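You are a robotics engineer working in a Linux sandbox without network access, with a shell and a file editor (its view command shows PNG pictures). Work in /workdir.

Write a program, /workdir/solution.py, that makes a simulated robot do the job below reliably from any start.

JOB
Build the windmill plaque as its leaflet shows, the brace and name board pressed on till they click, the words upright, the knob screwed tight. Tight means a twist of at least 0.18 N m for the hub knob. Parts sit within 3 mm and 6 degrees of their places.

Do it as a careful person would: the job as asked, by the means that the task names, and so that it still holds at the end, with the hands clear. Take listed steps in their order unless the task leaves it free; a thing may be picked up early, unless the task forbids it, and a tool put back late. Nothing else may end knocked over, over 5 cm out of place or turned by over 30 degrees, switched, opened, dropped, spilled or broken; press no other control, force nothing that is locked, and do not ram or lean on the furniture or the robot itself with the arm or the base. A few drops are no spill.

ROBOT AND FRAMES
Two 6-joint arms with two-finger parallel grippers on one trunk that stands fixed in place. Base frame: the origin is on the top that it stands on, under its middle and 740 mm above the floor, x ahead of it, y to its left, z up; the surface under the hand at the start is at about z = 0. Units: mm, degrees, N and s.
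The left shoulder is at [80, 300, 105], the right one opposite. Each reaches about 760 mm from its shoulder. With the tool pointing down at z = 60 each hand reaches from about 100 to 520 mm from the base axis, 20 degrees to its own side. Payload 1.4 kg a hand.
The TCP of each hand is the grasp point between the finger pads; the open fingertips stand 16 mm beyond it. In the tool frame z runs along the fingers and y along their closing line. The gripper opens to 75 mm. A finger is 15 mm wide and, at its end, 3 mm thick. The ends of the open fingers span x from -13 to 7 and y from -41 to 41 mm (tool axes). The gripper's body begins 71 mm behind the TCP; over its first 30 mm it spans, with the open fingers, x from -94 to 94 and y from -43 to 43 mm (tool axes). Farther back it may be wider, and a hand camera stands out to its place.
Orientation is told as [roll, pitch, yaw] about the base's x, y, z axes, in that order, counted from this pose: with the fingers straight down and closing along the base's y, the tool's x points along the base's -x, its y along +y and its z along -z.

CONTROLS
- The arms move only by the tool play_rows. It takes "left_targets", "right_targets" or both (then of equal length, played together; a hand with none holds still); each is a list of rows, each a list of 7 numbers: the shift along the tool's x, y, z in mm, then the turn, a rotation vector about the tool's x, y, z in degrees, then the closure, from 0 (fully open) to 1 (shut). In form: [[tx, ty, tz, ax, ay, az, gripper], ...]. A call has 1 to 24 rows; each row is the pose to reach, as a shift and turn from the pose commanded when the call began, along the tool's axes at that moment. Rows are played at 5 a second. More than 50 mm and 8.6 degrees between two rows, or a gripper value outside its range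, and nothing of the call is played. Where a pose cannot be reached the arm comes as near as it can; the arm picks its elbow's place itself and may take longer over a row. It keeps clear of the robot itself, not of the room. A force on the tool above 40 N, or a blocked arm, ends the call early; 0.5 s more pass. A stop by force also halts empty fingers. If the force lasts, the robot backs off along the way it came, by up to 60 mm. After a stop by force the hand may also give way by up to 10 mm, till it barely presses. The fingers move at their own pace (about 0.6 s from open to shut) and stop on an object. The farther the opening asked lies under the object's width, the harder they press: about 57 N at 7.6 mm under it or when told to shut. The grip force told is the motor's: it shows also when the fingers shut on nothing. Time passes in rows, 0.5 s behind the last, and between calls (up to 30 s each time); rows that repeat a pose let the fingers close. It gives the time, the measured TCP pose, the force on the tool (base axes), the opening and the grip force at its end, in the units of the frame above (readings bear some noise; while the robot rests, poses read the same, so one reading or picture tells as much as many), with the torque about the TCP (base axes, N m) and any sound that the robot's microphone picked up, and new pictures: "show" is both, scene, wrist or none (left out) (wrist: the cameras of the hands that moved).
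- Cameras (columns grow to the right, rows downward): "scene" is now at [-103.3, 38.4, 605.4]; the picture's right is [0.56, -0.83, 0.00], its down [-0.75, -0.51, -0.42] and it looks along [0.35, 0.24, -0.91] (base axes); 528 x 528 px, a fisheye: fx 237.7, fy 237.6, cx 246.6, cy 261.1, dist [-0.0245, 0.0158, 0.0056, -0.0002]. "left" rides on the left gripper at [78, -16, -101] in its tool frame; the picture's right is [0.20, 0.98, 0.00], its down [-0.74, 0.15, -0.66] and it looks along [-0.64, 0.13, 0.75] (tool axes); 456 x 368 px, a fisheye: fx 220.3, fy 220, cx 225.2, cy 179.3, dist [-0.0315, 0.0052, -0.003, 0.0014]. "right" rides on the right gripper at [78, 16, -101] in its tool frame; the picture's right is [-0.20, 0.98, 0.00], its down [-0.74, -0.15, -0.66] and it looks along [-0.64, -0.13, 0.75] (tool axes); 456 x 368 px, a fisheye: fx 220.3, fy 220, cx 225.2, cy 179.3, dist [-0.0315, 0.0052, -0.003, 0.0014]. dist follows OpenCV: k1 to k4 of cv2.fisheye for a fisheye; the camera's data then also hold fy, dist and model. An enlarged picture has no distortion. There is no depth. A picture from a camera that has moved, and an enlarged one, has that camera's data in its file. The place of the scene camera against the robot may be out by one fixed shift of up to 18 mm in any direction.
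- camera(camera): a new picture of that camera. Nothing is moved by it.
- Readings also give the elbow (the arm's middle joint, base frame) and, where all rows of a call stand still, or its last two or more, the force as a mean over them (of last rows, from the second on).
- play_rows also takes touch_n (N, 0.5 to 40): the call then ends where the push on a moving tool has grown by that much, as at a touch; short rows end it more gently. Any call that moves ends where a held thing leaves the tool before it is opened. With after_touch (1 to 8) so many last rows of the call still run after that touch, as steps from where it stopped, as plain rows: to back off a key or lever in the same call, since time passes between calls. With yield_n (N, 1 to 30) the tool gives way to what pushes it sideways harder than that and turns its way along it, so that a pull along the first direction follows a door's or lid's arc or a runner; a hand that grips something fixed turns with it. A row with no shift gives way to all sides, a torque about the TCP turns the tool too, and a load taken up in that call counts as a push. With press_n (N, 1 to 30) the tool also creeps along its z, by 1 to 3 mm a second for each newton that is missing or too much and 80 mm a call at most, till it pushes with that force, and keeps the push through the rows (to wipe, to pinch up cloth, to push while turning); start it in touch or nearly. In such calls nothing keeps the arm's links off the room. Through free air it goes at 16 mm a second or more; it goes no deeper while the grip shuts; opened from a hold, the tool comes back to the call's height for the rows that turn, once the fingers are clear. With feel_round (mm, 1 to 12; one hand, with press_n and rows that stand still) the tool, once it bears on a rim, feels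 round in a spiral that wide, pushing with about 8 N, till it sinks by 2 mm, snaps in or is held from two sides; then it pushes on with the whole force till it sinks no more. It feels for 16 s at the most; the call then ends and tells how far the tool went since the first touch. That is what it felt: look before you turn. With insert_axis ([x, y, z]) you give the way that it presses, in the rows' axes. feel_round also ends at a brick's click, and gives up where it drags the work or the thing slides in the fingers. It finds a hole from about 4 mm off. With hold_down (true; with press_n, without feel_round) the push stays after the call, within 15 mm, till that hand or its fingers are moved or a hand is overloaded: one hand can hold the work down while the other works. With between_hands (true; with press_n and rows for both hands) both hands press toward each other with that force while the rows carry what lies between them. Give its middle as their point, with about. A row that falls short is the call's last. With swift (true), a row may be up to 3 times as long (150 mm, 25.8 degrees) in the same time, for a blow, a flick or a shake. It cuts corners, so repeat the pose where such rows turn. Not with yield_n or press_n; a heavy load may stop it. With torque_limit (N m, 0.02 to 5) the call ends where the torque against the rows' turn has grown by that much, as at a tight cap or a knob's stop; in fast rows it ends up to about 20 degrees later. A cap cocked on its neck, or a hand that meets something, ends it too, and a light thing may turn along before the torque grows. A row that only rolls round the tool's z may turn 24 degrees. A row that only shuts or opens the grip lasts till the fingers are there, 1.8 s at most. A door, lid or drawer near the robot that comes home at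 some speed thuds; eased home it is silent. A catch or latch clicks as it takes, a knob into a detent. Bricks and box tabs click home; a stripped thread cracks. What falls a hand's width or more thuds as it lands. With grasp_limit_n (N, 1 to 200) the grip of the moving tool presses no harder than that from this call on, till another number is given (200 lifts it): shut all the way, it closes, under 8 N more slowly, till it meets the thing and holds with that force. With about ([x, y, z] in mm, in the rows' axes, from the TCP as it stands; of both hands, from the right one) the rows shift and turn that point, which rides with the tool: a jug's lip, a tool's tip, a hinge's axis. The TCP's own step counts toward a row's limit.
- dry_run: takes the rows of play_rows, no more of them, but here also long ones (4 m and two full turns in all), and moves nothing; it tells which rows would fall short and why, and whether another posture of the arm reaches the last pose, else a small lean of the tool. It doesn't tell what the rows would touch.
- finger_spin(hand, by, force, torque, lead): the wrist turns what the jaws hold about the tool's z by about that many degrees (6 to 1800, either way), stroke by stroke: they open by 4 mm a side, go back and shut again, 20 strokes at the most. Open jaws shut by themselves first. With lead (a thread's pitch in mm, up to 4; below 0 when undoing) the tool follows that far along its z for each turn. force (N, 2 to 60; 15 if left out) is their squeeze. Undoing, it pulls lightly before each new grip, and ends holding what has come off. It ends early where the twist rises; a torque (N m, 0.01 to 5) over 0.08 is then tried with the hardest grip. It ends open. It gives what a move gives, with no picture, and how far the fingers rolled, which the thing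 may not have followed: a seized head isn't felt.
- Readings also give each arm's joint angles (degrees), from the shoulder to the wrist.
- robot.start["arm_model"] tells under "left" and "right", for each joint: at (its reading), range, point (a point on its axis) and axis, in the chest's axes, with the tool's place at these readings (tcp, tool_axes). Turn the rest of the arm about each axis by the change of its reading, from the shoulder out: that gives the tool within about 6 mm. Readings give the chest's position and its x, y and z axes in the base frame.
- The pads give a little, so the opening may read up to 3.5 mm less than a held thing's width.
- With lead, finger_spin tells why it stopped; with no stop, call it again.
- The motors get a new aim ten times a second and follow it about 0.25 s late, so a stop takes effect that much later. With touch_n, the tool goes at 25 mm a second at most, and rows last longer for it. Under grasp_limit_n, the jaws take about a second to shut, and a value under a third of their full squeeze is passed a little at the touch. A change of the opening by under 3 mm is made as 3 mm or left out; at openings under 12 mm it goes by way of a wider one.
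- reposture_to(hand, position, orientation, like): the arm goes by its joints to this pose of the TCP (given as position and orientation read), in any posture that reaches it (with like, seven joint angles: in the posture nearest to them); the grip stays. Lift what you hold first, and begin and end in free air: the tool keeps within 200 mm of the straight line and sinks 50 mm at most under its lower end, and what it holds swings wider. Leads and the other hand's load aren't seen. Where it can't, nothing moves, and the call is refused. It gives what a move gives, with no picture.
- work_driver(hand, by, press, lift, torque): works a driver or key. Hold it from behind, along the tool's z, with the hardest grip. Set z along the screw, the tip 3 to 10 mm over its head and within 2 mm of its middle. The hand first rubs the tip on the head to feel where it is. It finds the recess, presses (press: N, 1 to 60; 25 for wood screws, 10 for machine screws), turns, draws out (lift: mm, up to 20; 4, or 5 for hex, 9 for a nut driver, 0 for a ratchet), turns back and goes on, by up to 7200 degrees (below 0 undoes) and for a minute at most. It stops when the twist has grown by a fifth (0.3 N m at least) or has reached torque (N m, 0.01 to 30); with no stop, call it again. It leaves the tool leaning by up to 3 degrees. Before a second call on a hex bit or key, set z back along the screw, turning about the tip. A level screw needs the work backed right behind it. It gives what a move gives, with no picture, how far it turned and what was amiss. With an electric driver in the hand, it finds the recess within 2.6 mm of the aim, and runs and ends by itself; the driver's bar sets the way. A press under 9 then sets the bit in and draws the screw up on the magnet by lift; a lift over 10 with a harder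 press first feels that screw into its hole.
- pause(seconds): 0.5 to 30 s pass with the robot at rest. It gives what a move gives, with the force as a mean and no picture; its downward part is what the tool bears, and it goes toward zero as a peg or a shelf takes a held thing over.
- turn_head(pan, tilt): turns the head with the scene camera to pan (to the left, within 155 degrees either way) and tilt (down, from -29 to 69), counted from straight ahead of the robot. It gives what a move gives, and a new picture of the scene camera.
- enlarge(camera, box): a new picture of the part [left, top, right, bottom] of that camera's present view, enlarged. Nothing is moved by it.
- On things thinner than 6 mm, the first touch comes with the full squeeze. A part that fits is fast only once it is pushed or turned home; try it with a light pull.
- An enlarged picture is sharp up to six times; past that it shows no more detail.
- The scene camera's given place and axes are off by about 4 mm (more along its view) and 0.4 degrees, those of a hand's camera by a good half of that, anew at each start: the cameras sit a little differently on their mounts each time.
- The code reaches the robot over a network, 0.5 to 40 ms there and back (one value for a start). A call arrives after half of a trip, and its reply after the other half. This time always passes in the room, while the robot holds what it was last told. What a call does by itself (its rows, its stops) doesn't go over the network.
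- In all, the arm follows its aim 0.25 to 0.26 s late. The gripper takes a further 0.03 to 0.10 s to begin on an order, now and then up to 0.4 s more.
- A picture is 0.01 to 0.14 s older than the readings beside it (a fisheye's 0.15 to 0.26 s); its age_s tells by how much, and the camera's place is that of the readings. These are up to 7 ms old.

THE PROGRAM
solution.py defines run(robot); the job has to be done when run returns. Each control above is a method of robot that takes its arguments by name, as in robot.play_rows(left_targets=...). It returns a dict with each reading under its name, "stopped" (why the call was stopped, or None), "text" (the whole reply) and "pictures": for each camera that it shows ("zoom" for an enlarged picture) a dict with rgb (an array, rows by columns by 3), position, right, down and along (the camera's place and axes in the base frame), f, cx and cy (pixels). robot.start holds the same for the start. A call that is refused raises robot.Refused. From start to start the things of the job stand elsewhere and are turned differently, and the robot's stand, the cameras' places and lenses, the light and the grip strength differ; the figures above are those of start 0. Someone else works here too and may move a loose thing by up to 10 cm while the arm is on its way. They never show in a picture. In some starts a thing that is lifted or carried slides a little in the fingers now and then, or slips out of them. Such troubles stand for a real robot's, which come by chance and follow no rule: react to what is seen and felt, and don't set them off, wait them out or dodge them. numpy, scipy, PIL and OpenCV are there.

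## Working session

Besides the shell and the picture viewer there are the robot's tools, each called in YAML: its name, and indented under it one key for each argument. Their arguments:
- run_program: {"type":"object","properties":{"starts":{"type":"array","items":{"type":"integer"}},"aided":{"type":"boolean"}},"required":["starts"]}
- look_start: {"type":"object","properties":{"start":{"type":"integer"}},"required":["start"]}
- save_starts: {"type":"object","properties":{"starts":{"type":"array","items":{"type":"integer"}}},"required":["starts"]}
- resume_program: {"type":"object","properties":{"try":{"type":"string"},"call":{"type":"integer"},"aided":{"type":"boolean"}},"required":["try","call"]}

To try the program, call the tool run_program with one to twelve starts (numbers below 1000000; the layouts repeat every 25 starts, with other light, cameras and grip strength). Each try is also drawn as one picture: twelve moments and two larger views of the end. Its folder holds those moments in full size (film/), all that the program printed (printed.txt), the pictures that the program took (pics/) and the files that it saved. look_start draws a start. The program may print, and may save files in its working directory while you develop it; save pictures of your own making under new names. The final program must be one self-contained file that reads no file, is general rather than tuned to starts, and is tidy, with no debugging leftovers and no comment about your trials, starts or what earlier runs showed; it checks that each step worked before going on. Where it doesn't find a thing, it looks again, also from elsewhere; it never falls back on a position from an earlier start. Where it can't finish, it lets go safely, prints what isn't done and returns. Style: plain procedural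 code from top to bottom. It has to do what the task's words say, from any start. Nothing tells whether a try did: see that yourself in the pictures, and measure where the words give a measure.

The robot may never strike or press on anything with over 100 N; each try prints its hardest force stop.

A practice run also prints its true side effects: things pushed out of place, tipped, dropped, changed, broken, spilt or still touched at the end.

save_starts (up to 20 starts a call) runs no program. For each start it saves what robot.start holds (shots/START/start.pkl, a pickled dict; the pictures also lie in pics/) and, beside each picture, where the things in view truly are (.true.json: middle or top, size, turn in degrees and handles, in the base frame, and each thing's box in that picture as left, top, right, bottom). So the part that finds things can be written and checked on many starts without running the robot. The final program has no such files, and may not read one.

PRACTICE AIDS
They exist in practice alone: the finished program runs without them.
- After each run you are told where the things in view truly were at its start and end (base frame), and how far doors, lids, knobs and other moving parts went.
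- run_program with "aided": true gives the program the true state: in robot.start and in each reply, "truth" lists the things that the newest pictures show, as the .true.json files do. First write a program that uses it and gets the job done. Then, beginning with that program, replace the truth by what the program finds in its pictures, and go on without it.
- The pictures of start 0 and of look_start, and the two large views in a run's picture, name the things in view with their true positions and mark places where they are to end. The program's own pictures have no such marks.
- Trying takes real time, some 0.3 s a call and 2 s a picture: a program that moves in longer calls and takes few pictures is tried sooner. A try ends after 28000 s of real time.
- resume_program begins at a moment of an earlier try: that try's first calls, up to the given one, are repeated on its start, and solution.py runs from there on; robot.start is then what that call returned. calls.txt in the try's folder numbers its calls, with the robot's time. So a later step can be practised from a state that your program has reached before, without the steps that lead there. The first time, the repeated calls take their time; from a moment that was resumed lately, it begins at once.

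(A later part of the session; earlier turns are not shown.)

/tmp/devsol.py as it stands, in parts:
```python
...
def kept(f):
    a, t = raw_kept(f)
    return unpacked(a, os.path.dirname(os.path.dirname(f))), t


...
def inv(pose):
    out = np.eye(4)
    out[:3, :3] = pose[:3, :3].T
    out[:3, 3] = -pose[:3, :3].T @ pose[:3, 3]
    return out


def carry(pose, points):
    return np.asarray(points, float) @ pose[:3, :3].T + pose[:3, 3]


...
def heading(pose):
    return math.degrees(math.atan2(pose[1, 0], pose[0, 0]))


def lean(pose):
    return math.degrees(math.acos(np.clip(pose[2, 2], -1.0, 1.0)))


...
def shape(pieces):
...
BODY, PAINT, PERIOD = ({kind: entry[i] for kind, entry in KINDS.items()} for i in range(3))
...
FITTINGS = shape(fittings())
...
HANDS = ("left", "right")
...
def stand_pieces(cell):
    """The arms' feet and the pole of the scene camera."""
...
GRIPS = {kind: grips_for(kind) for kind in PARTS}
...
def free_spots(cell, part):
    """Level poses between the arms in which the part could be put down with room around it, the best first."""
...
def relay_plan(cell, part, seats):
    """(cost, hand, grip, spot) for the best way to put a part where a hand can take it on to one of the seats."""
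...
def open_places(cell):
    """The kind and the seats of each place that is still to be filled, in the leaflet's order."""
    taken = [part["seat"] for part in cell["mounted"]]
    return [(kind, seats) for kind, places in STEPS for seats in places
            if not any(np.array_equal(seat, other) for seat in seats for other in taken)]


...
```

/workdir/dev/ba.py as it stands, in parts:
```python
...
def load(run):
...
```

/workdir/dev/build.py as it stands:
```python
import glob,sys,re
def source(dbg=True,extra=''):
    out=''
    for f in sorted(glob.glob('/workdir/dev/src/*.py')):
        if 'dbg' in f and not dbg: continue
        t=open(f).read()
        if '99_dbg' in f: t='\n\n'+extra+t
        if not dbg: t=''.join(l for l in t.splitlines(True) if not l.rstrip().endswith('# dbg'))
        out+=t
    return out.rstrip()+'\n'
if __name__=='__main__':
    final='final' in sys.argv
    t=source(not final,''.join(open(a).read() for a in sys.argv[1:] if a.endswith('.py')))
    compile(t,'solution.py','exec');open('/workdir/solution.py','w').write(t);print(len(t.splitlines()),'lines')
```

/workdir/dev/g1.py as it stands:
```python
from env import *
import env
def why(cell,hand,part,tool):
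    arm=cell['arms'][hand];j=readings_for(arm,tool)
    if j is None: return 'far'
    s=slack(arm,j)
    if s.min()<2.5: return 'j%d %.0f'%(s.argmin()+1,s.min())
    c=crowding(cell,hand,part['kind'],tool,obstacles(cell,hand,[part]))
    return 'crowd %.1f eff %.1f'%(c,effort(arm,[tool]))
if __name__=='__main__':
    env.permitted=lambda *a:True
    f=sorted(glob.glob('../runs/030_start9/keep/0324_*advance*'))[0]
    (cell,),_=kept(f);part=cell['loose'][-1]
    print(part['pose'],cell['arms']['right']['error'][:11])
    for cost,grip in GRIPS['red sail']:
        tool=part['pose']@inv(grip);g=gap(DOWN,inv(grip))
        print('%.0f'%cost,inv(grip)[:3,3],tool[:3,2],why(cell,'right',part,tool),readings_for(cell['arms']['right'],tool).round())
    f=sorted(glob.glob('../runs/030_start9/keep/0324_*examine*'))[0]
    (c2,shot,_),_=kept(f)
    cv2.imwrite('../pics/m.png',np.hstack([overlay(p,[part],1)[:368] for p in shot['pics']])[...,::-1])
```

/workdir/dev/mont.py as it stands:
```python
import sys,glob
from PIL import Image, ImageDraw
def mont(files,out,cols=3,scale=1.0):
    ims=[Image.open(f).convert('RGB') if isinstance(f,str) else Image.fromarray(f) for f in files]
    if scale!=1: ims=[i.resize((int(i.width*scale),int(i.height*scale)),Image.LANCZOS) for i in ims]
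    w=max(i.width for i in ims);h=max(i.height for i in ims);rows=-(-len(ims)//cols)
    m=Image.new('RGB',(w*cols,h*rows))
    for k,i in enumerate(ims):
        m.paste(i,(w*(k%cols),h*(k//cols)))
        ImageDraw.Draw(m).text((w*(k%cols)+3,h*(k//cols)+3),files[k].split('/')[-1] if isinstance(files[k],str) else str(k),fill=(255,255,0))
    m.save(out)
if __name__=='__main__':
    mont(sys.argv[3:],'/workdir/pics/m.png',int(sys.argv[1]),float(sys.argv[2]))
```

View /workdir/runs/034_start10/film.png

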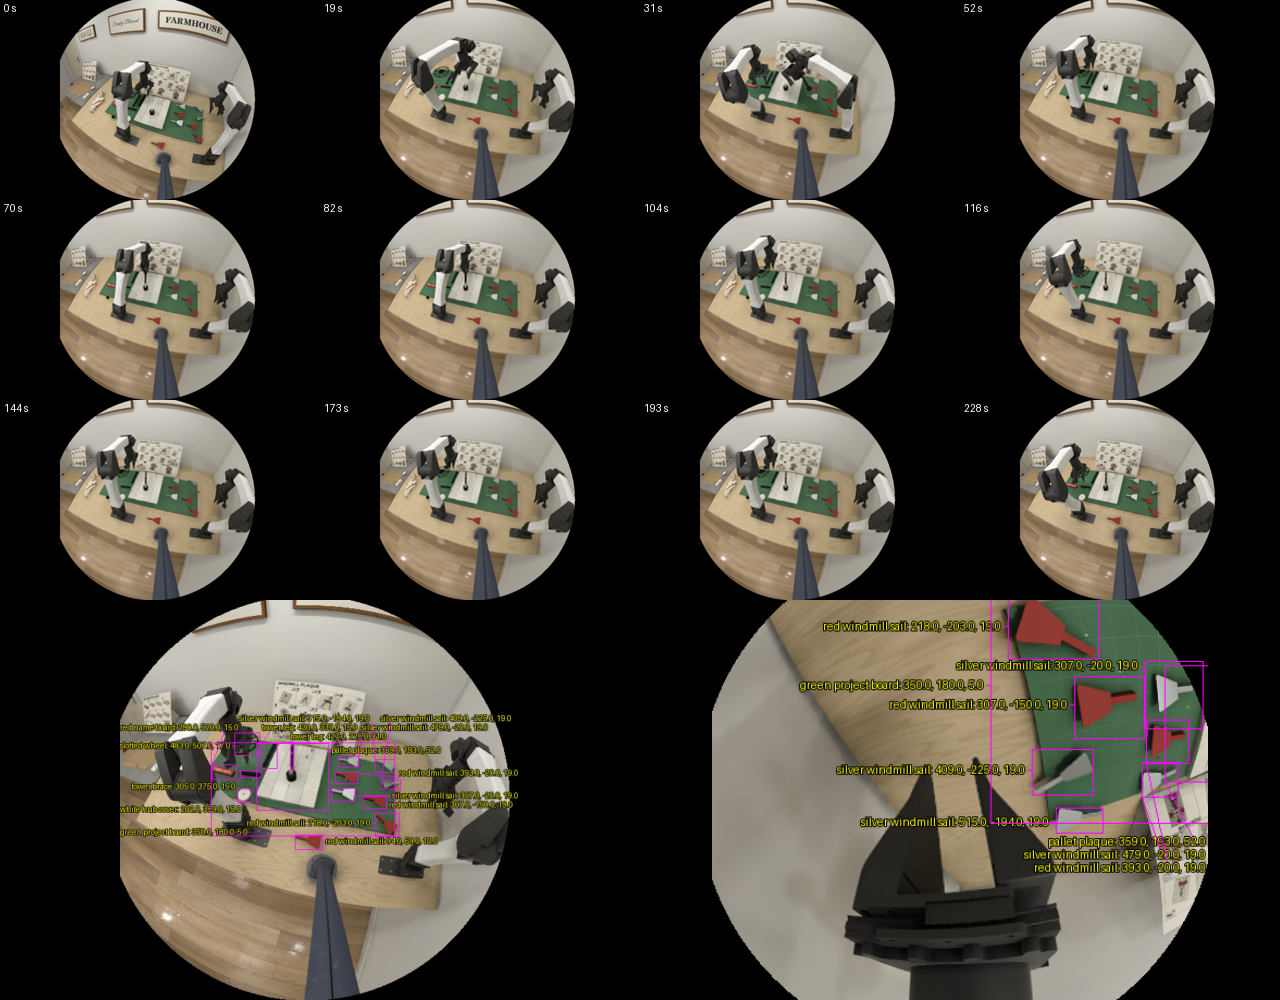

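```bash
cd /workdir && python3 - <<'P'
import json,glob
for s in range(20):
    f=sorted(glob.glob(f'shots/{s}/pics/*scene*.true.json'))
    t=json.load(open(f[0]))['things']
    print(s,[(x['name'][:6],x['centre'][:2],x['yaw']) for x in t if 'plaque' in x['name'] or 'green' in x['name'] or 'leaflet' in x['name']],len(t))
P
cd dev && cat > g3.py <<'P'
from env import *
import env
from g1 import why
env.permitted=lambda *a:True
run,call,kind=sys.argv[1],int(sys.argv[2]),sys.argv[3]
f=sorted(glob.glob('../runs/%s/keep/%04d_*advance*'%(run,call)))[0]
(cell,),_=kept(f)
print('plaque',cell['plaque']['pose'][:3,3],heading(cell['plaque']['pose']),'leaflet',cell['leaflet']['pose'][:3,3])
seats=[seat for k,ss in open_places(cell) if k==kind for seat in ss]
for part in cell['loose']:
    print(part['kind'],part['pose'][:3,3],round(heading(part['pose'])),round(lean(part['pose'])),'examined' in part)
for part in cell['loose']:
    if part['kind']!=kind: continue
    print('PART',part['pose'][:3,3],heading(part['pose']))
    for hand in HANDS:
      for cost,grip in GRIPS[kind]:
        tool=part['pose']@inv(grip)
        w=why(cell,hand,part,tool)
        ws=[why(cell,hand,part,cell['plaque']['pose']@s@inv(grip)) for s in seats[:2]]
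        if w!='far' or any(x!='far' for x in ws): print(hand,'%.0f'%cost,inv(grip)[:3,3],inv(grip)[:3,2],inv(grip)[0,0].round(),'|',w,'|',ws)
P
python3 g3.py 034_start10 66 leg
```

```text
0 [('pallet', [334.0, 199.0], -91.0)] 16
1 [('pallet', [340.0, -20.0], -90.0)] 16
2 [('pallet', [340.0, -119.0], -89.0)] 16
3 [('pallet', [295.0, 236.0], -90.0)] 16
4 [('pallet', [340.0, -70.0], -90.0)] 16
5 [('pallet', [340.0, -120.0], -90.0)] 16
6 [('pallet', [340.0, -120.0], -90.0)] 16
7 [('pallet', [340.0, -20.0], -90.0)] 16
8 [('pallet', [293.0, 224.0], -90.0), ('green ', [303.0, 224.0], -90.0)] 16
9 [('pallet', [340.0, -120.0], -90.0)] 16
10 [('pallet', [359.0, 193.0], 91.0)] 16
11 [('pallet', [333.0, 171.0], -90.0)] 16
12 [('pallet', [334.0, -111.0], -89.0)] 16
13 [('pallet', [343.0, -22.0], -90.0)] 16
14 [('pallet', [290.0, 230.0], -90.0)] 16
15 [('pallet', [340.0, -120.0], -90.0)] 16
16 [('pallet', [336.0, -70.0], -89.0)] 16
17 [('pallet', [339.0, -78.0], -90.0)] 16
18 [('pallet', [330.0, -119.0], -90.0)] 16
19 [('pallet', [340.0, -20.0], -90.0)] 16Traceback (most recent call last):
  File "/workdir/dev/g3.py", line 6, in <module>
    f=sorted(glob.glob('../runs/%s/keep/%04d_*advance*'%(run,call)))[0]
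      ~~~~~~~~~~~~~~~~~~~~~~~~~~~~~~~~~~~~~~~~~~~~~~~~~~~~~~~~~~~~~~^^^
IndexError: list index out of range
```

```bash
cd /workdir/dev && ls ../runs/034_start10/keep | grep advance | head -12; python3 g3.py 034_start10 61 leg
```

```text
0017_0010_advance.pkl
0026_0014_advance.pkl
0030_0018_advance.pkl
0061_0032_advance.pkl
0063_0033_advance.pkl
0069_0039_advance.pkl
0071_0040_advance.pkl
0090_0048_advance.pkl
0097_0049_advance.pkl
0109_0057_advance.pkl
0114_0058_advance.pkl
0123_0066_advance.pkl
plaque [349.09 188.57  25.  ] -179.34624920362631 leaflet [542.43 163.2    0.  ]
silver sail [181.92 334.27   9.01] 41 0 False
red sail [ 206.64 -206.74    9.  ] -126 0 False
red sail [ 295.7  -153.95    9.  ] -91 0 False
red sail [83.09 65.83  0.  ] -90 0 False
silver sail [470.56 -24.71   8.96] -88 0 False
silver sail [ 399.92 -225.05    9.03] 119 0 False
brace [296.27 372.85   8.98] 94 0 False
red sail [381.95 -23.98   9.07] -96 0 False
silver sail [296.7  -24.04   8.98] -89 0 False
leg [421.09 330.62   9.  ] 1 0 True
wheel [473.95 501.28   9.02] 5 0 False
name board [281.15 515.76   8.99] 87 0 False
PART [421.09 330.62   9.  ] 0.7405859582877407
left 0 [-31.9   0.   18. ] [ 0.  0. -1.] -1.0 | crowd 0.0 eff 0.1 | ['j6 -56']
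left 2 [-28.53   0.    19.38] [-0.21  0.   -0.98] -1.0 | crowd 0.0 eff 1.1 | ['j6 -56']
left 2 [-35.19   0.    18.59] [ 0.21  0.   -0.98] -1.0 | crowd 0.0 eff 0.1 | ['j6 -57']
left 3 [-28.1  -0.   18. ] [ 0.  0. -1.] 1.0 | j6 -57 | ['crowd 4.0 eff 1.0']
left 5 [-31.47   0.    19.38] [ 0.21 -0.   -0.98] 1.0 | j6 -56 | ['far']
left 5 [-24.81  -0.    18.59] [-0.21  0.   -0.98] 1.0 | j6 -58 | ['crowd 4.0 eff 0.1']
left 8 [13.1  0.  18. ] [ 0.  0. -1.] -1.0 | crowd 0.0 eff 0.1 | ['j6 -55']
left 8 [16.9 -0.  18. ] [ 0.  0. -1.] 1.0 | j6 -58 | ['crowd 4.0 eff 0.1']
left 10 [-25.23   0.    19.99] [-0.41  0.   -0.91] -1.0 | j4 -9 | ['j6 -56']
left 10 [-38.24   0.    18.45] [ 0.41  0.   -0.91] -1.0 | crowd 0.0 eff 0.1 | ['j6 -58']
left 10 [16.47  0.   19.38] [-0.21  0.   -0.98] -1.0 | j4 -1 | ['j6 -55']
left 10 [ 9.81  0.   18.59] [ 0.21  0.   -0.98] -1.0 | crowd 0.0 eff 0.1 | ['j6 -56']
left 10 [13.53  0.   19.38] [ 0.21 -0.   -0.98] 1.0 | j6 -57 | ['j4 -2']
left 10 [20.19 -0.   18.59] [-0.21  0.   -0.98] 1.0 | j6 -58 | ['crowd 4.0 eff 0.1']
left 13 [-34.77   0.    19.99] [ 0.41 -0.   -0.91] 1.0 | j6 -56 | ['far']
left 13 [-21.76  -0.    18.45] [-0.41  0.   -0.91] 1.0 | j6 -58 | ['crowd 4.0 eff 0.1']
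left 17 [-23.13   0.    19.97] [-0.53  0.   -0.85] -1.0 | j4 -25 | ['j6 -56']
left 17 [-40.09   0.    17.95] [ 0.53  0.   -0.85] -1.0 | crowd 2.7 eff 0.1 | ['far']
left 18 [19.77  0.   19.99] [-0.41  0.   -0.91] -1.0 | far | ['j6 -54']
left 18 [ 6.76  0.   18.45] [ 0.41  0.   -0.91] -1.0 | crowd 0.0 eff 0.1 | ['j6 -57']
left 18 [10.23  0.   19.99] [ 0.41 -0.   -0.91] 1.0 | j6 -57 | ['far']
left 18 [23.24 -0.   18.45] [-0.41  0.   -0.91] 1.0 | j6 -59 | ['crowd 4.0 eff 0.1']
left 20 [-36.87   0.    19.97] [ 0.53 -0.   -0.85] 1.0 | j6 -56 | ['far']
left 20 [-19.91  -0.    17.95] [-0.53  0.   -0.85] 1.0 | j6 -59 | ['crowd inf eff 0.1']
left 21 [-31.9    1.95  19.71] [ 0.   -0.12 -0.99] -1.0 | crowd 0.0 eff 0.1 | ['j6 -53']
left 21 [-31.9   -1.95  19.71] [ 0.    0.12 -0.99] -1.0 | crowd 0.0 eff 0.0 | ['j6 -60']
left 23 [-35.16   1.95  20.3 ] [ 0.21 -0.12 -0.97] -1.0 | crowd 0.0 eff 0.1 | ['j6 -54']
left 23 [-35.16  -1.95  20.3 ] [ 0.21  0.12 -0.97] -1.0 | crowd 0.0 eff 0.0 | ['j6 -60']
left 24 [-28.1   -1.95  19.71] [ 0.    0.12 -0.99] 1.0 | j6 -61 | ['crowd 4.5 eff 0.6']
left 24 [-28.1    1.95  19.71] [-0.   -0.12 -0.99] 1.0 | j6 -53 | ['crowd 4.5 eff 3.1']
left 25 [-28.56   1.95  21.09] [-0.21 -0.12 -0.97] -1.0 | crowd 0.0 eff 2.2 | ['j6 -52']
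left 25 [-28.56  -1.95  21.09] [-0.21  0.12 -0.97] -1.0 | crowd 0.0 eff 0.9 | ['j6 -59']
left 25 [21.87  0.   19.97] [-0.53  0.   -0.85] -1.0 | far | ['j6 -54']
left 25 [ 4.91  0.   17.95] [ 0.53  0.   -0.85] -1.0 | crowd 2.7 eff 0.1 | ['j6 -58']
left 25 [ 8.13  0.   19.97] [ 0.53 -0.   -0.85] 1.0 | j6 -57 | ['far']
left 25 [25.09 -0.   17.95] [-0.53  0.   -0.85] 1.0 | j6 -59 | ['crowd 6.4 eff 0.1']
left 26 [-24.84  -1.95  20.3 ] [-0.21  0.12 -0.97] 1.0 | j6 -61 | ['crowd 4.3 eff 0.0']
left 26 [-24.84   1.95  20.3 ] [-0.21 -0.12 -0.97] 1.0 | j6 -54 | ['crowd 4.3 eff 0.1']
left 28 [-31.44  -1.95  21.09] [ 0.21  0.12 -0.97] 1.0 | j6 -61 | ['far']
left 28 [-31.44   1.95  21.09] [ 0.21 -0.12 -0.97] 1.0 | j6 -52 | ['far']
left 29 [13.1   1.95 19.71] [ 0.   -0.12 -0.99] -1.0 | crowd 0.0 eff 0.1 | ['j6 -52']
left 29 [13.1  -1.95 19.71] [ 0.    0.12 -0.99] -1.0 | crowd 0.0 eff 0.0 | ['j6 -59']
left 29 [16.9  -1.95 19.71] [ 0.    0.12 -0.99] 1.0 | j6 -61 | ['crowd 4.5 eff 0.0']
left 29 [16.9   1.95 19.71] [-0.   -0.12 -0.99] 1.0 | j6 -54 | ['crowd 4.5 eff 0.1']
left 31 [-38.2    1.95  20.17] [ 0.4  -0.12 -0.91] -1.0 | crowd 0.0 eff 0.1 | ['j6 -55']
left 31 [-38.2   -1.95  20.17] [ 0.4   0.12 -0.91] -1.0 | crowd 0.0 eff 0.0 | ['j6 -60']
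left 31 [ 9.84  1.95 20.3 ] [ 0.21 -0.12 -0.97] -1.0 | crowd 0.0 eff 0.1 | ['j6 -53']
left 31 [ 9.84 -1.95 20.3 ] [ 0.21  0.12 -0.97] -1.0 | crowd 0.0 eff 0.0 | ['j6 -60']
left 31 [20.16 -1.95 20.3 ] [-0.21  0.12 -0.97] 1.0 | j6 -61 | ['crowd 4.3 eff 0.0']
left 31 [20.16  1.95 20.3 ] [-0.21 -0.12 -0.97] 1.0 | j6 -55 | ['crowd 4.3 eff 0.1']
left 32 [-25.28   1.95  21.71] [-0.4  -0.12 -0.91] -1.0 | j4 -10 | ['j6 -52']
left 32 [-25.28  -1.95  21.71] [-0.4   0.12 -0.91] -1.0 | j4 -9 | ['j6 -59']
left 33 [16.44  1.95 21.09] [-0.21 -0.12 -0.97] -1.0 | j4 -3 | ['j6 -51']
left 33 [16.44 -1.95 21.09] [-0.21  0.12 -0.97] -1.0 | j4 -1 | ['j6 -59']
left 33 [13.56 -1.95 21.09] [ 0.21  0.12 -0.97] 1.0 | j6 -61 | ['j4 -1']
left 33 [13.56  1.95 21.09] [ 0.21 -0.12 -0.97] 1.0 | j6 -53 | ['j4 -4']
left 34 [-21.8   -1.95  20.17] [-0.4   0.12 -0.91] 1.0 | j6 -61 | ['crowd 3.8 eff 0.0']
left 34 [-21.8    1.95  20.17] [-0.4  -0.12 -0.91] 1.0 | j6 -55 | ['crowd 3.8 eff 0.1']
left 35 [-34.72  -1.95  21.71] [ 0.4   0.12 -0.91] 1.0 | j6 -61 | ['far']
left 35 [-34.72   1.95  21.71] [ 0.4  -0.12 -0.91] 1.0 | j6 -51 | ['far']
left 39 [ 6.8   1.95 20.17] [ 0.4  -0.12 -0.91] -1.0 | crowd 0.0 eff 0.1 | ['j6 -55']
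left 39 [ 6.8  -1.95 20.17] [ 0.4   0.12 -0.91] -1.0 | crowd 0.0 eff 0.0 | ['j6 -60']
left 39 [23.2  -1.95 20.17] [-0.4   0.12 -0.91] 1.0 | j6 -61 | ['crowd inf eff 0.0']
left 39 [23.2   1.95 20.17] [-0.4  -0.12 -0.91] 1.0 | j6 -56 | ['crowd inf eff 0.2']
left 40 [-40.03   1.95  19.68] [ 0.53 -0.12 -0.84] -1.0 | crowd 0.0 eff 0.1 | ['far']
left 40 [-40.03  -1.95  19.68] [ 0.53  0.12 -0.84] -1.0 | crowd 23.1 eff 0.0 | ['far']
left 40 [10.28 -1.95 21.71] [ 0.4   0.12 -0.91] 1.0 | j6 -61 | ['far']
left 40 [19.72  1.95 21.71] [-0.4  -0.12 -0.91] -1.0 | far | ['j6 -50']
left 40 [19.72 -1.95 21.71] [-0.4   0.12 -0.91] -1.0 | far | ['j6 -59']
left 40 [10.28  1.95 21.71] [ 0.4  -0.12 -0.91] 1.0 | j6 -53 | ['far']
left 41 [-23.2    1.95  21.69] [-0.53 -0.12 -0.84] -1.0 | j4 -27 | ['j6 -52']
left 41 [-23.2   -1.95  21.69] [-0.53  0.12 -0.84] -1.0 | j4 -24 | ['j6 -59']
left 43 [-19.97   1.95  19.68] [-0.53 -0.12 -0.84] 1.0 | j6 -56 | ['crowd inf eff 0.1']
left 43 [-19.97  -1.95  19.68] [-0.53  0.12 -0.84] 1.0 | j6 -61 | ['crowd inf eff 0.0']
left 44 [-36.8   -1.95  21.69] [ 0.53  0.12 -0.84] 1.0 | j6 -61 | ['far']
left 44 [-36.8    1.95  21.69] [ 0.53 -0.12 -0.84] 1.0 | j6 -51 | ['far']
left 48 [ 4.97  1.95 19.68] [ 0.53 -0.12 -0.84] -1.0 | crowd 0.0 eff 0.1 | ['j6 -56']
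left 48 [ 4.97 -1.95 19.68] [ 0.53  0.12 -0.84] -1.0 | crowd 23.1 eff 0.0 | ['j6 -60']
left 48 [25.03  1.95 19.68] [-0.53 -0.12 -0.84] 1.0 | j6 -57 | ['crowd inf eff 0.2']
left 48 [25.03 -1.95 19.68] [-0.53  0.12 -0.84] 1.0 | j6 -61 | ['crowd inf eff 0.0']
left 49 [21.8   1.95 21.69] [-0.53 -0.12 -0.84] -1.0 | far | ['j6 -50']
left 49 [21.8  -1.95 21.69] [-0.53  0.12 -0.84] -1.0 | far | ['j6 -59']
left 49 [ 8.2  -1.95 21.69] [ 0.53  0.12 -0.84] 1.0 | j6 -61 | ['far']
left 49 [ 8.2   1.95 21.69] [ 0.53 -0.12 -0.84] 1.0 | j6 -53 | ['far']
right 40 [19.72  1.95 21.71] [-0.4  -0.12 -0.91] -1.0 | far | ['crowd inf eff 11.6']
right 41 [-23.2    1.95  21.69] [-0.53 -0.12 -0.84] -1.0 | far | ['crowd inf eff 9.4']
right 49 [21.8   1.95 21.69] [-0.53 -0.12 -0.84] -1.0 | far | ['crowd inf eff 3.9']
```

```bash
cd /workdir/dev && cat > g4.py <<'P'
from env import *
import env
env.permitted=lambda *a:True
run,call,kind=sys.argv[1],int(sys.argv[2]),sys.argv[3]
f=sorted(glob.glob('../runs/%s/keep/%04d_*advance*'%(run,call)))[0]
(cell,),_=kept(f)
def plan_view(cell,extra=(),name='m'):
    im=np.full((800,1500,3),(200,170,120),np.uint8)
    P=lambda p:np.rint(np.c_[750-p[:,1],700-p[:,0]]).astype(np.int32)
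    col=dict(green=(80,130,90),white=(235,235,235),black=(40,40,40),red=(200,40,40))
    def draw(body,pose,c):
        for cs in body['corners']: cv2.fillConvexPoly(im,cv2.convexHull(P(carry(pose,cs))),c)
    for it in [cell['mat'],cell['plaque'],cell['leaflet'],*cell['mounted'],*cell['loose']]:
        draw(it['body'],it['pose'],col[PAINT[it['kind']]] if it['kind']!='silver sail' else (170,180,200))
    draw(FITTINGS,cell['plaque']['pose'],(90,60,20))
    draw(shape(stand_pieces(cell)),np.eye(4),(0,0,90))
    for kind,pose in extra:
        for cs in BODY[kind]['corners']: cv2.polylines(im,[cv2.convexHull(P(carry(pose,cs)))],True,(255,0,255))
    cv2.imwrite(f'../pics/{name}.png',im[...,::-1])
if __name__=='__main__':
    seats=[seat for k,ss in open_places(cell) if k==kind for seat in ss]
    for part in cell['loose']:
        if part['kind']!=kind: continue
        t=time.time();spots=list(free_spots(cell,part));print(len(spots),time.time()-t)
        t=time.time();r=relay_plan(cell,part,seats);print(part['pose'][:3,3],r[:2],time.time()-t, None if r[3] is None else (r[3][:3,3],heading(r[3])))
    plan_view(cell,[(kind,p) for _,p in spots[::2]] if r[3] is None else [(kind,r[3])])
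P
python3 g4.py 034_start10 61 leg
```

```text
254 0.6444013118743896
[421.09 330.62   9.  ] (np.float64(24.485710367164074), 'left') 1.09623122215271 (array([130., 210.,   0.]), 90.0)
```

View /workdir/pics/m.png

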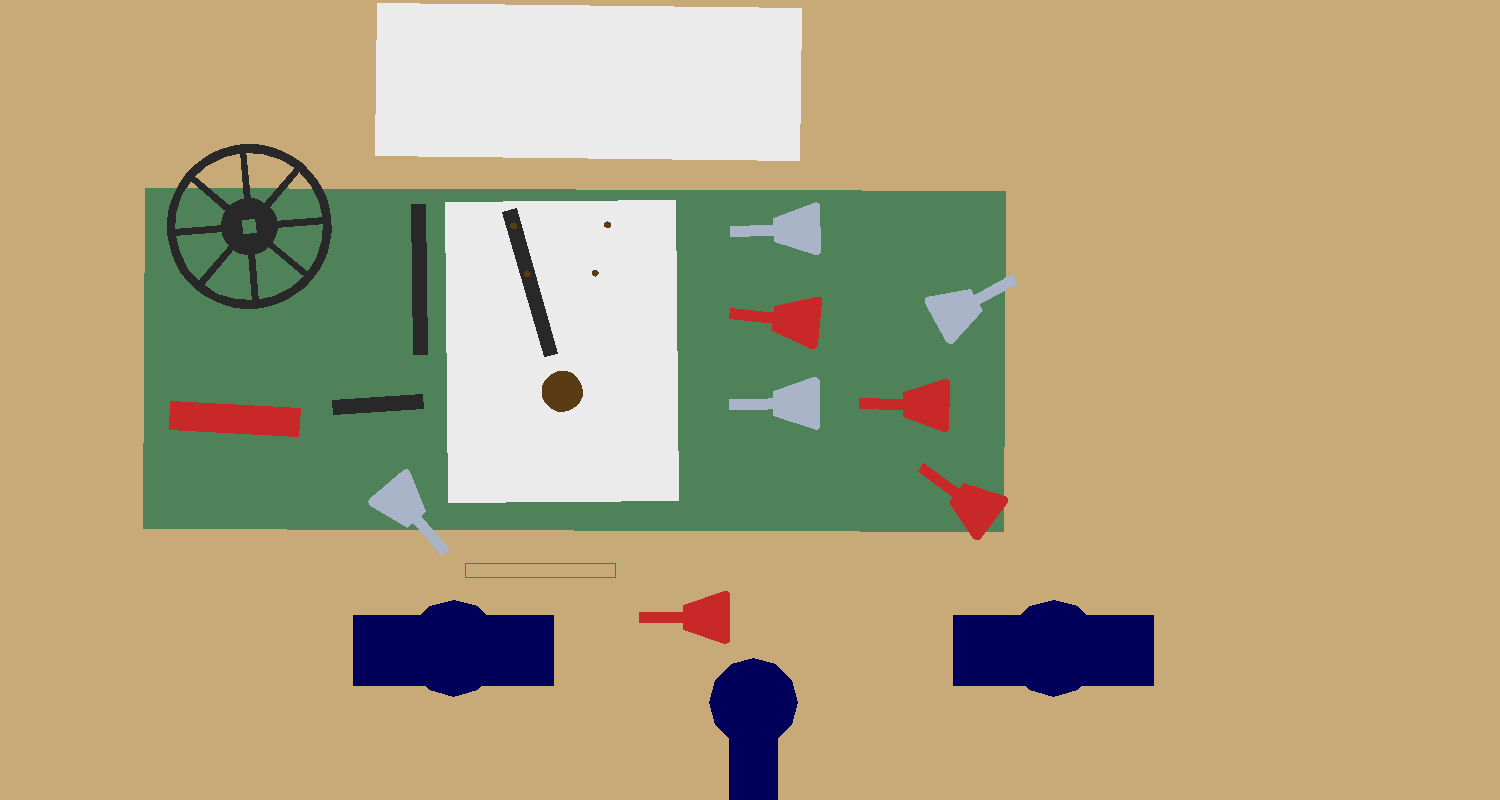

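```bash
cd /workdir/dev && ./lg 034_start15 447 620 'TROUBLE|verify|plan |picked|examined|dry' | awk '/dry/{n++; if(n>30) next} {print}' | head -70; ls ../runs/034_start15/keep | grep advance | tail -28 | head -8
```

```text
[447] verify red sail 134 0.96 [-0.45 -0.6 -0.38 -0.32 -0.12 -0.34]
[448] dry left [160.15 -198.67 150.42] every row is in reach
[453] dry left [260. 481.67 159. ] every row is in reach
[457] dry left [160.77 -213.55 150.42] every row is in reach
[461] dry left [251. 481.67 159. ] every row is in reach
[469] dry left [-38.99 81.96 138.9 ] every row is in reach
[480] dry right [-36.57 -686.55 149.95] every row is in reach
[485] dry right [69.21 213.69 182.21] right hand would fall short: row 4 (row 4: joint 4 at its end (1 is at the shoulder); short by 391.0 mm and 279.0 degrees; another posture of the arm
[486] dry right [68.67 183.69 234.17] right hand would fall short: row 4 (row 4: joint 4 at its end (1 is at the shoulder); short by 381.0 mm and 285.0 degrees; another posture of the arm
[490] dry left [64.15 -189.33 182.21] every row is in reach
[503] dry right [178.34 -312.35 27.18] right hand would fall short: row 3, 4, 5, 6 (row 3: the arm would meet the robot's body; short by 43.0 mm and 22.0 degrees; no clear posture reaches t
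[504] dry right [178.02 -313.11 27.71] right hand would fall short: row 3, 4, 5, 6 (row 3: the arm would meet the robot's body; short by 26.0 mm and 7.0 degrees; no clear posture reaches th
[505] dry right [179.72 -308.88 28.26] right hand would fall short: row 3, 4, 5, 6 (row 3: the arm would meet the robot's body; short by 51.0 mm and 26.0 degrees; no clear posture reaches t
[506] dry right [175.9 -312.44 27.26] right hand would fall short: row 3, 4, 5, 6 (row 3: the arm would meet the robot's body; short by 38.0 mm and 19.0 degrees; no clear posture reaches t
[507] dry right [179.09 -312.21 29.5 ] right hand would fall short: row 3, 4, 5, 6 (row 3: the arm would meet the robot's body; short by 41.0 mm and 21.0 degrees; no clear posture reaches t
[507] plan red sail [inf, inf] [190.46 -332.87 12.04] None relay
[508] dry left [161.91 -194.36 153.47] every row is in reach
[513] examined red sail [190.28 -333.57 6.95] -87.95 33.38 94 0.84 [-0. 0.02 0.02 0. 0. -0. ]
[514] dry right [179.86 -316.93 24.93] right hand would fall short: row 3, 4, 5, 6 (row 3: the arm would meet the robot's body; short by 40.0 mm and 25.0 degrees; no clear posture reaches t
[515] dry right [178.89 -312.95 22.51] right hand would fall short: row 3, 4, 5, 6 (row 3: the arm would meet the robot's body; short by 14.0 mm and 7.0 degrees; no clear posture reaches th
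[516] dry right [178.58 -313.7 23.05] right hand would fall short: row 2, 3, 4, 5, 6 (row 2: the arm would meet the robot's body; short by 6.0 mm and 3.0 degrees; no clear posture reaches
[517] dry right [180.35 -309.49 23.55] right hand would fall short: row 3, 4, 5, 6 (row 3: the arm would meet the robot's body; short by 7.0 mm and 3.0 degrees; no clear posture reaches the
[518] dry right [176.45 -313.01 22.66] right hand would fall short: row 3, 4, 5, 6 (row 3: the arm would meet the robot's body; short by 43.0 mm and 21.0 degrees; no clear posture reaches t
[519] dry right [179.71 -312.82 24.81] right hand would fall short: row 4, 5, 6 (row 4: the arm would meet the robot's body; short by 16.0 mm and 11.0 degrees; no clear posture reaches the
[519] plan red sail [inf, inf] [190.28 -333.57 6.95] None relay
[519] TROUBLE no hand gets at the red sail
[523] dry left [152.6 -171.92 192.85] every row is in reach
[526] dry left [245. 481.67 159. ] every row is in reach
[530] dry left [163.28 -216.65 150.42] every row is in reach
[534] dry left [248. 481.67 159. ] every row is in reach
[546] dry right [178.4 -314. 24.24] right hand would fall short: row 4, 5, 6 (row 4: the arm would meet the robot's body; short by 27.0 mm and 8.0 degrees; no clear posture reaches the l
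[547] dry right [177.32 -310.08 21.76] right hand would fall short: row 3, 4, 5, 6 (row 3: the arm would meet the robot's body; short by 39.0 mm and 27.0 degrees; no clear posture reaches t
[548] dry right [177.03 -310.83 22.32] right hand would fall short: row 3, 4, 5, 6 (row 3: the arm would meet the robot's body; short by 19.0 mm and 4.0 degrees; no clear posture reaches th
[549] dry right [178.72 -306.58 22.73] right hand would fall short: row 3, 4, 5, 6 (row 3: the arm would meet the robot's body; short by 44.0 mm and 32.0 degrees; no clear posture reaches t
[550] dry right [174.89 -310.19 21.95] right hand would fall short: row 3, 4, 5, 6 (row 3: the arm would meet the robot's body; short by 39.0 mm and 26.0 degrees; no clear posture reaches t
[551] plan red sail [inf, inf] [188.95 -330.71 6.4 ] None relay
[557] examined red sail [190.13 -332.95 7.28] -87.97 33.30 97 0.83 [-0. 0.02 0.02 0. 0. -0. ]
[560] plan red sail [inf, inf] [190.13 -332.95 7.28] None relay
[560] TROUBLE no hand gets at the red sail
0241_0095_advance.pkl
0246_0099_advance.pkl
0278_0113_advance.pkl
0284_0117_advance.pkl
0323_0133_advance.pkl
0330_0137_advance.pkl
0369_0153_advance.pkl
0378_0159_advance.pkl
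```

```bash
cd /workdir/dev && ls ../runs/034_start15/keep | grep advance | tail -18 | head -8; python3 g3.py 034_start15 513 'red sail' | grep -v "far | \['far'\]" | cut -c1-150 | head -120; python3 v1.py 034_start15 513 557 -w; cp ../pics/m.png ../pics/m1.png; python3 g4.py 034_start15 513 'red sail'
```

```text
0447_0191_advance.pkl
0513_0223_advance.pkl
0521_0224_advance.pkl
0557_0242_advance.pkl
0562_0243_advance.pkl
0629_0279_advance.pkl
0633_0280_advance.pkl
0671_0302_advance.pkl
plaque [ 349.08 -116.57   25.  ] 0.15984807475957133 leaflet [ 564.29 -125.21    0.  ]
knob [109.6   20.08  -0.02] 0 0 False
silver sail [ 317.2  -316.86    8.99] -89 0 False
silver sail [ 402.74 -445.8     8.97] -93 0 False
silver sail [ 532.89 -503.      8.92] -148 0 False
cover [132.34 136.62  -0.02] 0 0 False
silver sail [ 489.45 -316.33    8.99] -85 0 False
red sail [ 190.28 -333.57    6.95] -88 33 True
PART [ 190.28 -333.57    6.95] -87.94915323020491
left 0 [-23.9   0.   18. ] [ 0.  0. -1.] -1.0 | far | ['j4 -7']
left 5 [-16.47   0.    19.38] [ 0.21 -0.   -0.98] 1.0 | j6 -55 | ['far']
left 6 [-20.53   0.    19.38] [-0.21  0.   -0.98] -1.0 | far | ['j6 2']
left 13 [-19.77   0.    19.99] [ 0.41 -0.   -0.91] 1.0 | j6 -47 | ['far']
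left 13 [-6.76 -0.   18.45] [-0.41  0.   -0.91] 1.0 | far | ['crowd 4.4 eff 1.2']
left 17 [-32.09   0.    17.95] [ 0.53  0.   -0.85] -1.0 | crowd inf eff 1.2 | ['far']
left 20 [-21.87   0.    19.97] [ 0.53 -0.   -0.85] 1.0 | j6 -42 | ['far']
left 21 [-23.9   -1.95  19.47] [ 0.    0.12 -0.99] -1.0 | far | ['j6 -2']
left 23 [-27.16  -1.95  20.05] [ 0.21  0.12 -0.97] -1.0 | far | ['j4 -12']
left 24 [-4.91 -0.   17.95] [-0.53  0.   -0.85] 1.0 | far | ['crowd 4.4 eff 1.0']
left 25 [-20.56  -1.95  20.84] [-0.21  0.12 -0.97] -1.0 | far | ['j6 0']
left 25 [-20.56   1.95  20.84] [-0.21 -0.12 -0.97] -1.0 | far | ['j4 -7']
left 26 [-9.84 -1.95 20.05] [-0.21  0.12 -0.97] 1.0 | far | ['crowd 2.8 eff 1.3']
left 28 [-16.44  -1.95  20.84] [ 0.21  0.12 -0.97] 1.0 | j6 -57 | ['far']
left 34 [-6.8  -1.95 19.92] [-0.4   0.12 -0.91] 1.0 | far | ['crowd 2.7 eff 0.9']
left 35 [-19.72  -1.95  21.47] [ 0.4   0.12 -0.91] 1.0 | j6 -48 | ['far']
left 35 [-19.72   1.95  21.47] [ 0.4  -0.12 -0.91] 1.0 | j6 -46 | ['far']
left 40 [-32.03   1.95  19.44] [ 0.53 -0.12 -0.84] -1.0 | crowd inf eff 2.9 | ['far']
left 40 [-32.03  -1.95  19.44] [ 0.53  0.12 -0.84] -1.0 | crowd inf eff 0.7 | ['far']
left 43 [-4.97  1.95 19.44] [-0.53 -0.12 -0.84] 1.0 | far | ['crowd 2.6 eff 14.5']
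left 44 [-4.97 -1.95 19.44] [-0.53  0.12 -0.84] 1.0 | far | ['crowd 2.6 eff 0.9']
left 46 [-21.8   -1.95  21.45] [ 0.53  0.12 -0.84] 1.0 | j6 -42 | ['far']
left 46 [-21.8    1.95  21.45] [ 0.53 -0.12 -0.84] 1.0 | j6 -41 | ['far']
right 0 [-23.9   0.   18. ] [ 0.  0. -1.] -1.0 | crowd inf eff 0.1 | ['j6 -23']
right 2 [-27.19   0.    18.59] [ 0.21  0.   -0.98] -1.0 | crowd inf eff 7.0 | ['j6 -28']
right 3 [-13.1  -0.   18. ] [ 0.  0. -1.] 1.0 | crowd inf eff 10.9 | ['crowd 4.5 eff 0.6']
right 5 [-16.47   0.    19.38] [ 0.21 -0.   -0.98] 1.0 | crowd inf eff 0.3 | ['crowd 8.6 eff 3.9']
right 5 [-9.81 -0.   18.59] [-0.21  0.   -0.98] 1.0 | j6 -52 | ['crowd 4.4 eff 0.6']
right 6 [-20.53   0.    19.38] [-0.21  0.   -0.98] -1.0 | crowd 1.0 eff 0.0 | ['j6 -19']
right 10 [-30.24   0.    18.45] [ 0.41  0.   -0.91] -1.0 | j6 -47 | ['j6 -34']
right 13 [-19.77   0.    19.99] [ 0.41 -0.   -0.91] 1.0 | crowd 1.3 eff 0.1 | ['j4 -6']
right 13 [-6.76 -0.   18.45] [-0.41  0.   -0.91] 1.0 | j6 -50 | ['crowd 4.4 eff 0.6']
right 17 [-32.09   0.    17.95] [ 0.53  0.   -0.85] -1.0 | j6 -46 | ['j6 -37']
right 20 [-21.87   0.    19.97] [ 0.53 -0.   -0.85] 1.0 | crowd inf eff 0.1 | ['j4 -16']
right 21 [-23.9    1.95  19.47] [ 0.   -0.12 -0.99] -1.0 | crowd 0.0 eff 0.4 | ['j6 -27']
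right 21 [-23.9   -1.95  19.47] [ 0.    0.12 -0.99] -1.0 | crowd inf eff 0.5 | ['j6 -20']
right 23 [-27.16   1.95  20.05] [ 0.21 -0.12 -0.97] -1.0 | crowd 0.0 eff 5.0 | ['j6 -31']
right 23 [-27.16  -1.95  20.05] [ 0.21  0.12 -0.97] -1.0 | j4 -5 | ['j6 -25']
right 24 [-4.91 -0.   17.95] [-0.53  0.   -0.85] 1.0 | j6 -48 | ['crowd 4.4 eff 0.7']
right 24 [-13.1   -1.95  19.47] [ 0.    0.12 -0.99] 1.0 | j4 -4 | ['crowd 2.9 eff 0.6']
right 24 [-13.1    1.95  19.47] [-0.   -0.12 -0.99] 1.0 | crowd inf eff 0.7 | ['crowd 2.9 eff 0.5']
right 25 [-20.56  -1.95  20.84] [-0.21  0.12 -0.97] -1.0 | crowd 1.0 eff 0.2 | ['j6 -14']
right 25 [-20.56   1.95  20.84] [-0.21 -0.12 -0.97] -1.0 | crowd 0.0 eff 0.2 | ['j6 -23']
right 26 [-9.84 -1.95 20.05] [-0.21  0.12 -0.97] 1.0 | j4 -10 | ['crowd 2.8 eff 0.7']
right 26 [-9.84  1.95 20.05] [-0.21 -0.12 -0.97] 1.0 | j6 -17 | ['crowd 2.8 eff 0.5']
right 28 [-16.44  -1.95  20.84] [ 0.21  0.12 -0.97] 1.0 | crowd inf eff 1.6 | ['j4 2']
right 28 [-16.44   1.95  20.84] [ 0.21 -0.12 -0.97] 1.0 | crowd 0.0 eff 0.3 | ['crowd 12.9 eff 0.7']
right 31 [-30.2    1.95  19.92] [ 0.4  -0.12 -0.91] -1.0 | j6 -35 | ['j6 -36']
right 31 [-30.2   -1.95  19.92] [ 0.4   0.12 -0.91] -1.0 | j6 -11 | ['j6 -31']
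right 34 [-6.8  -1.95 19.92] [-0.4   0.12 -0.91] 1.0 | j6 -30 | ['crowd 2.7 eff 0.7']
right 34 [-6.8   1.95 19.92] [-0.4  -0.12 -0.91] 1.0 | j6 -57 | ['crowd 2.7 eff 0.6']
right 35 [-19.72  -1.95  21.47] [ 0.4   0.12 -0.91] 1.0 | crowd 21.9 eff 0.3 | ['j4 -12']
right 35 [-19.72   1.95  21.47] [ 0.4  -0.12 -0.91] 1.0 | crowd 0.0 eff 0.1 | ['j4 -2']
right 40 [-32.03   1.95  19.44] [ 0.53 -0.12 -0.84] -1.0 | j6 -59 | ['j6 -39']
right 40 [-32.03  -1.95  19.44] [ 0.53  0.12 -0.84] -1.0 | j6 -27 | ['j6 -35']
right 43 [-4.97  1.95 19.44] [-0.53 -0.12 -0.84] 1.0 | j6 -61 | ['crowd 2.6 eff 0.6']
right 44 [-4.97 -1.95 19.44] [-0.53  0.12 -0.84] 1.0 | j6 -34 | ['crowd 2.6 eff 0.8']
right 46 [-21.8   -1.95  21.45] [ 0.53  0.12 -0.84] 1.0 | crowd inf eff 0.3 | ['j4 -22']
right 46 [-21.8    1.95  21.45] [ 0.53 -0.12 -0.84] 1.0 | crowd 0.0 eff 0.0 | ['j4 -11']
738 0.8747897148132324
[ 190.28 -333.57    6.95] (np.float64(16.15945948222713), 'right') 0.12598538398742676 (array([250.,  60.,   9.]), 0.0)
```

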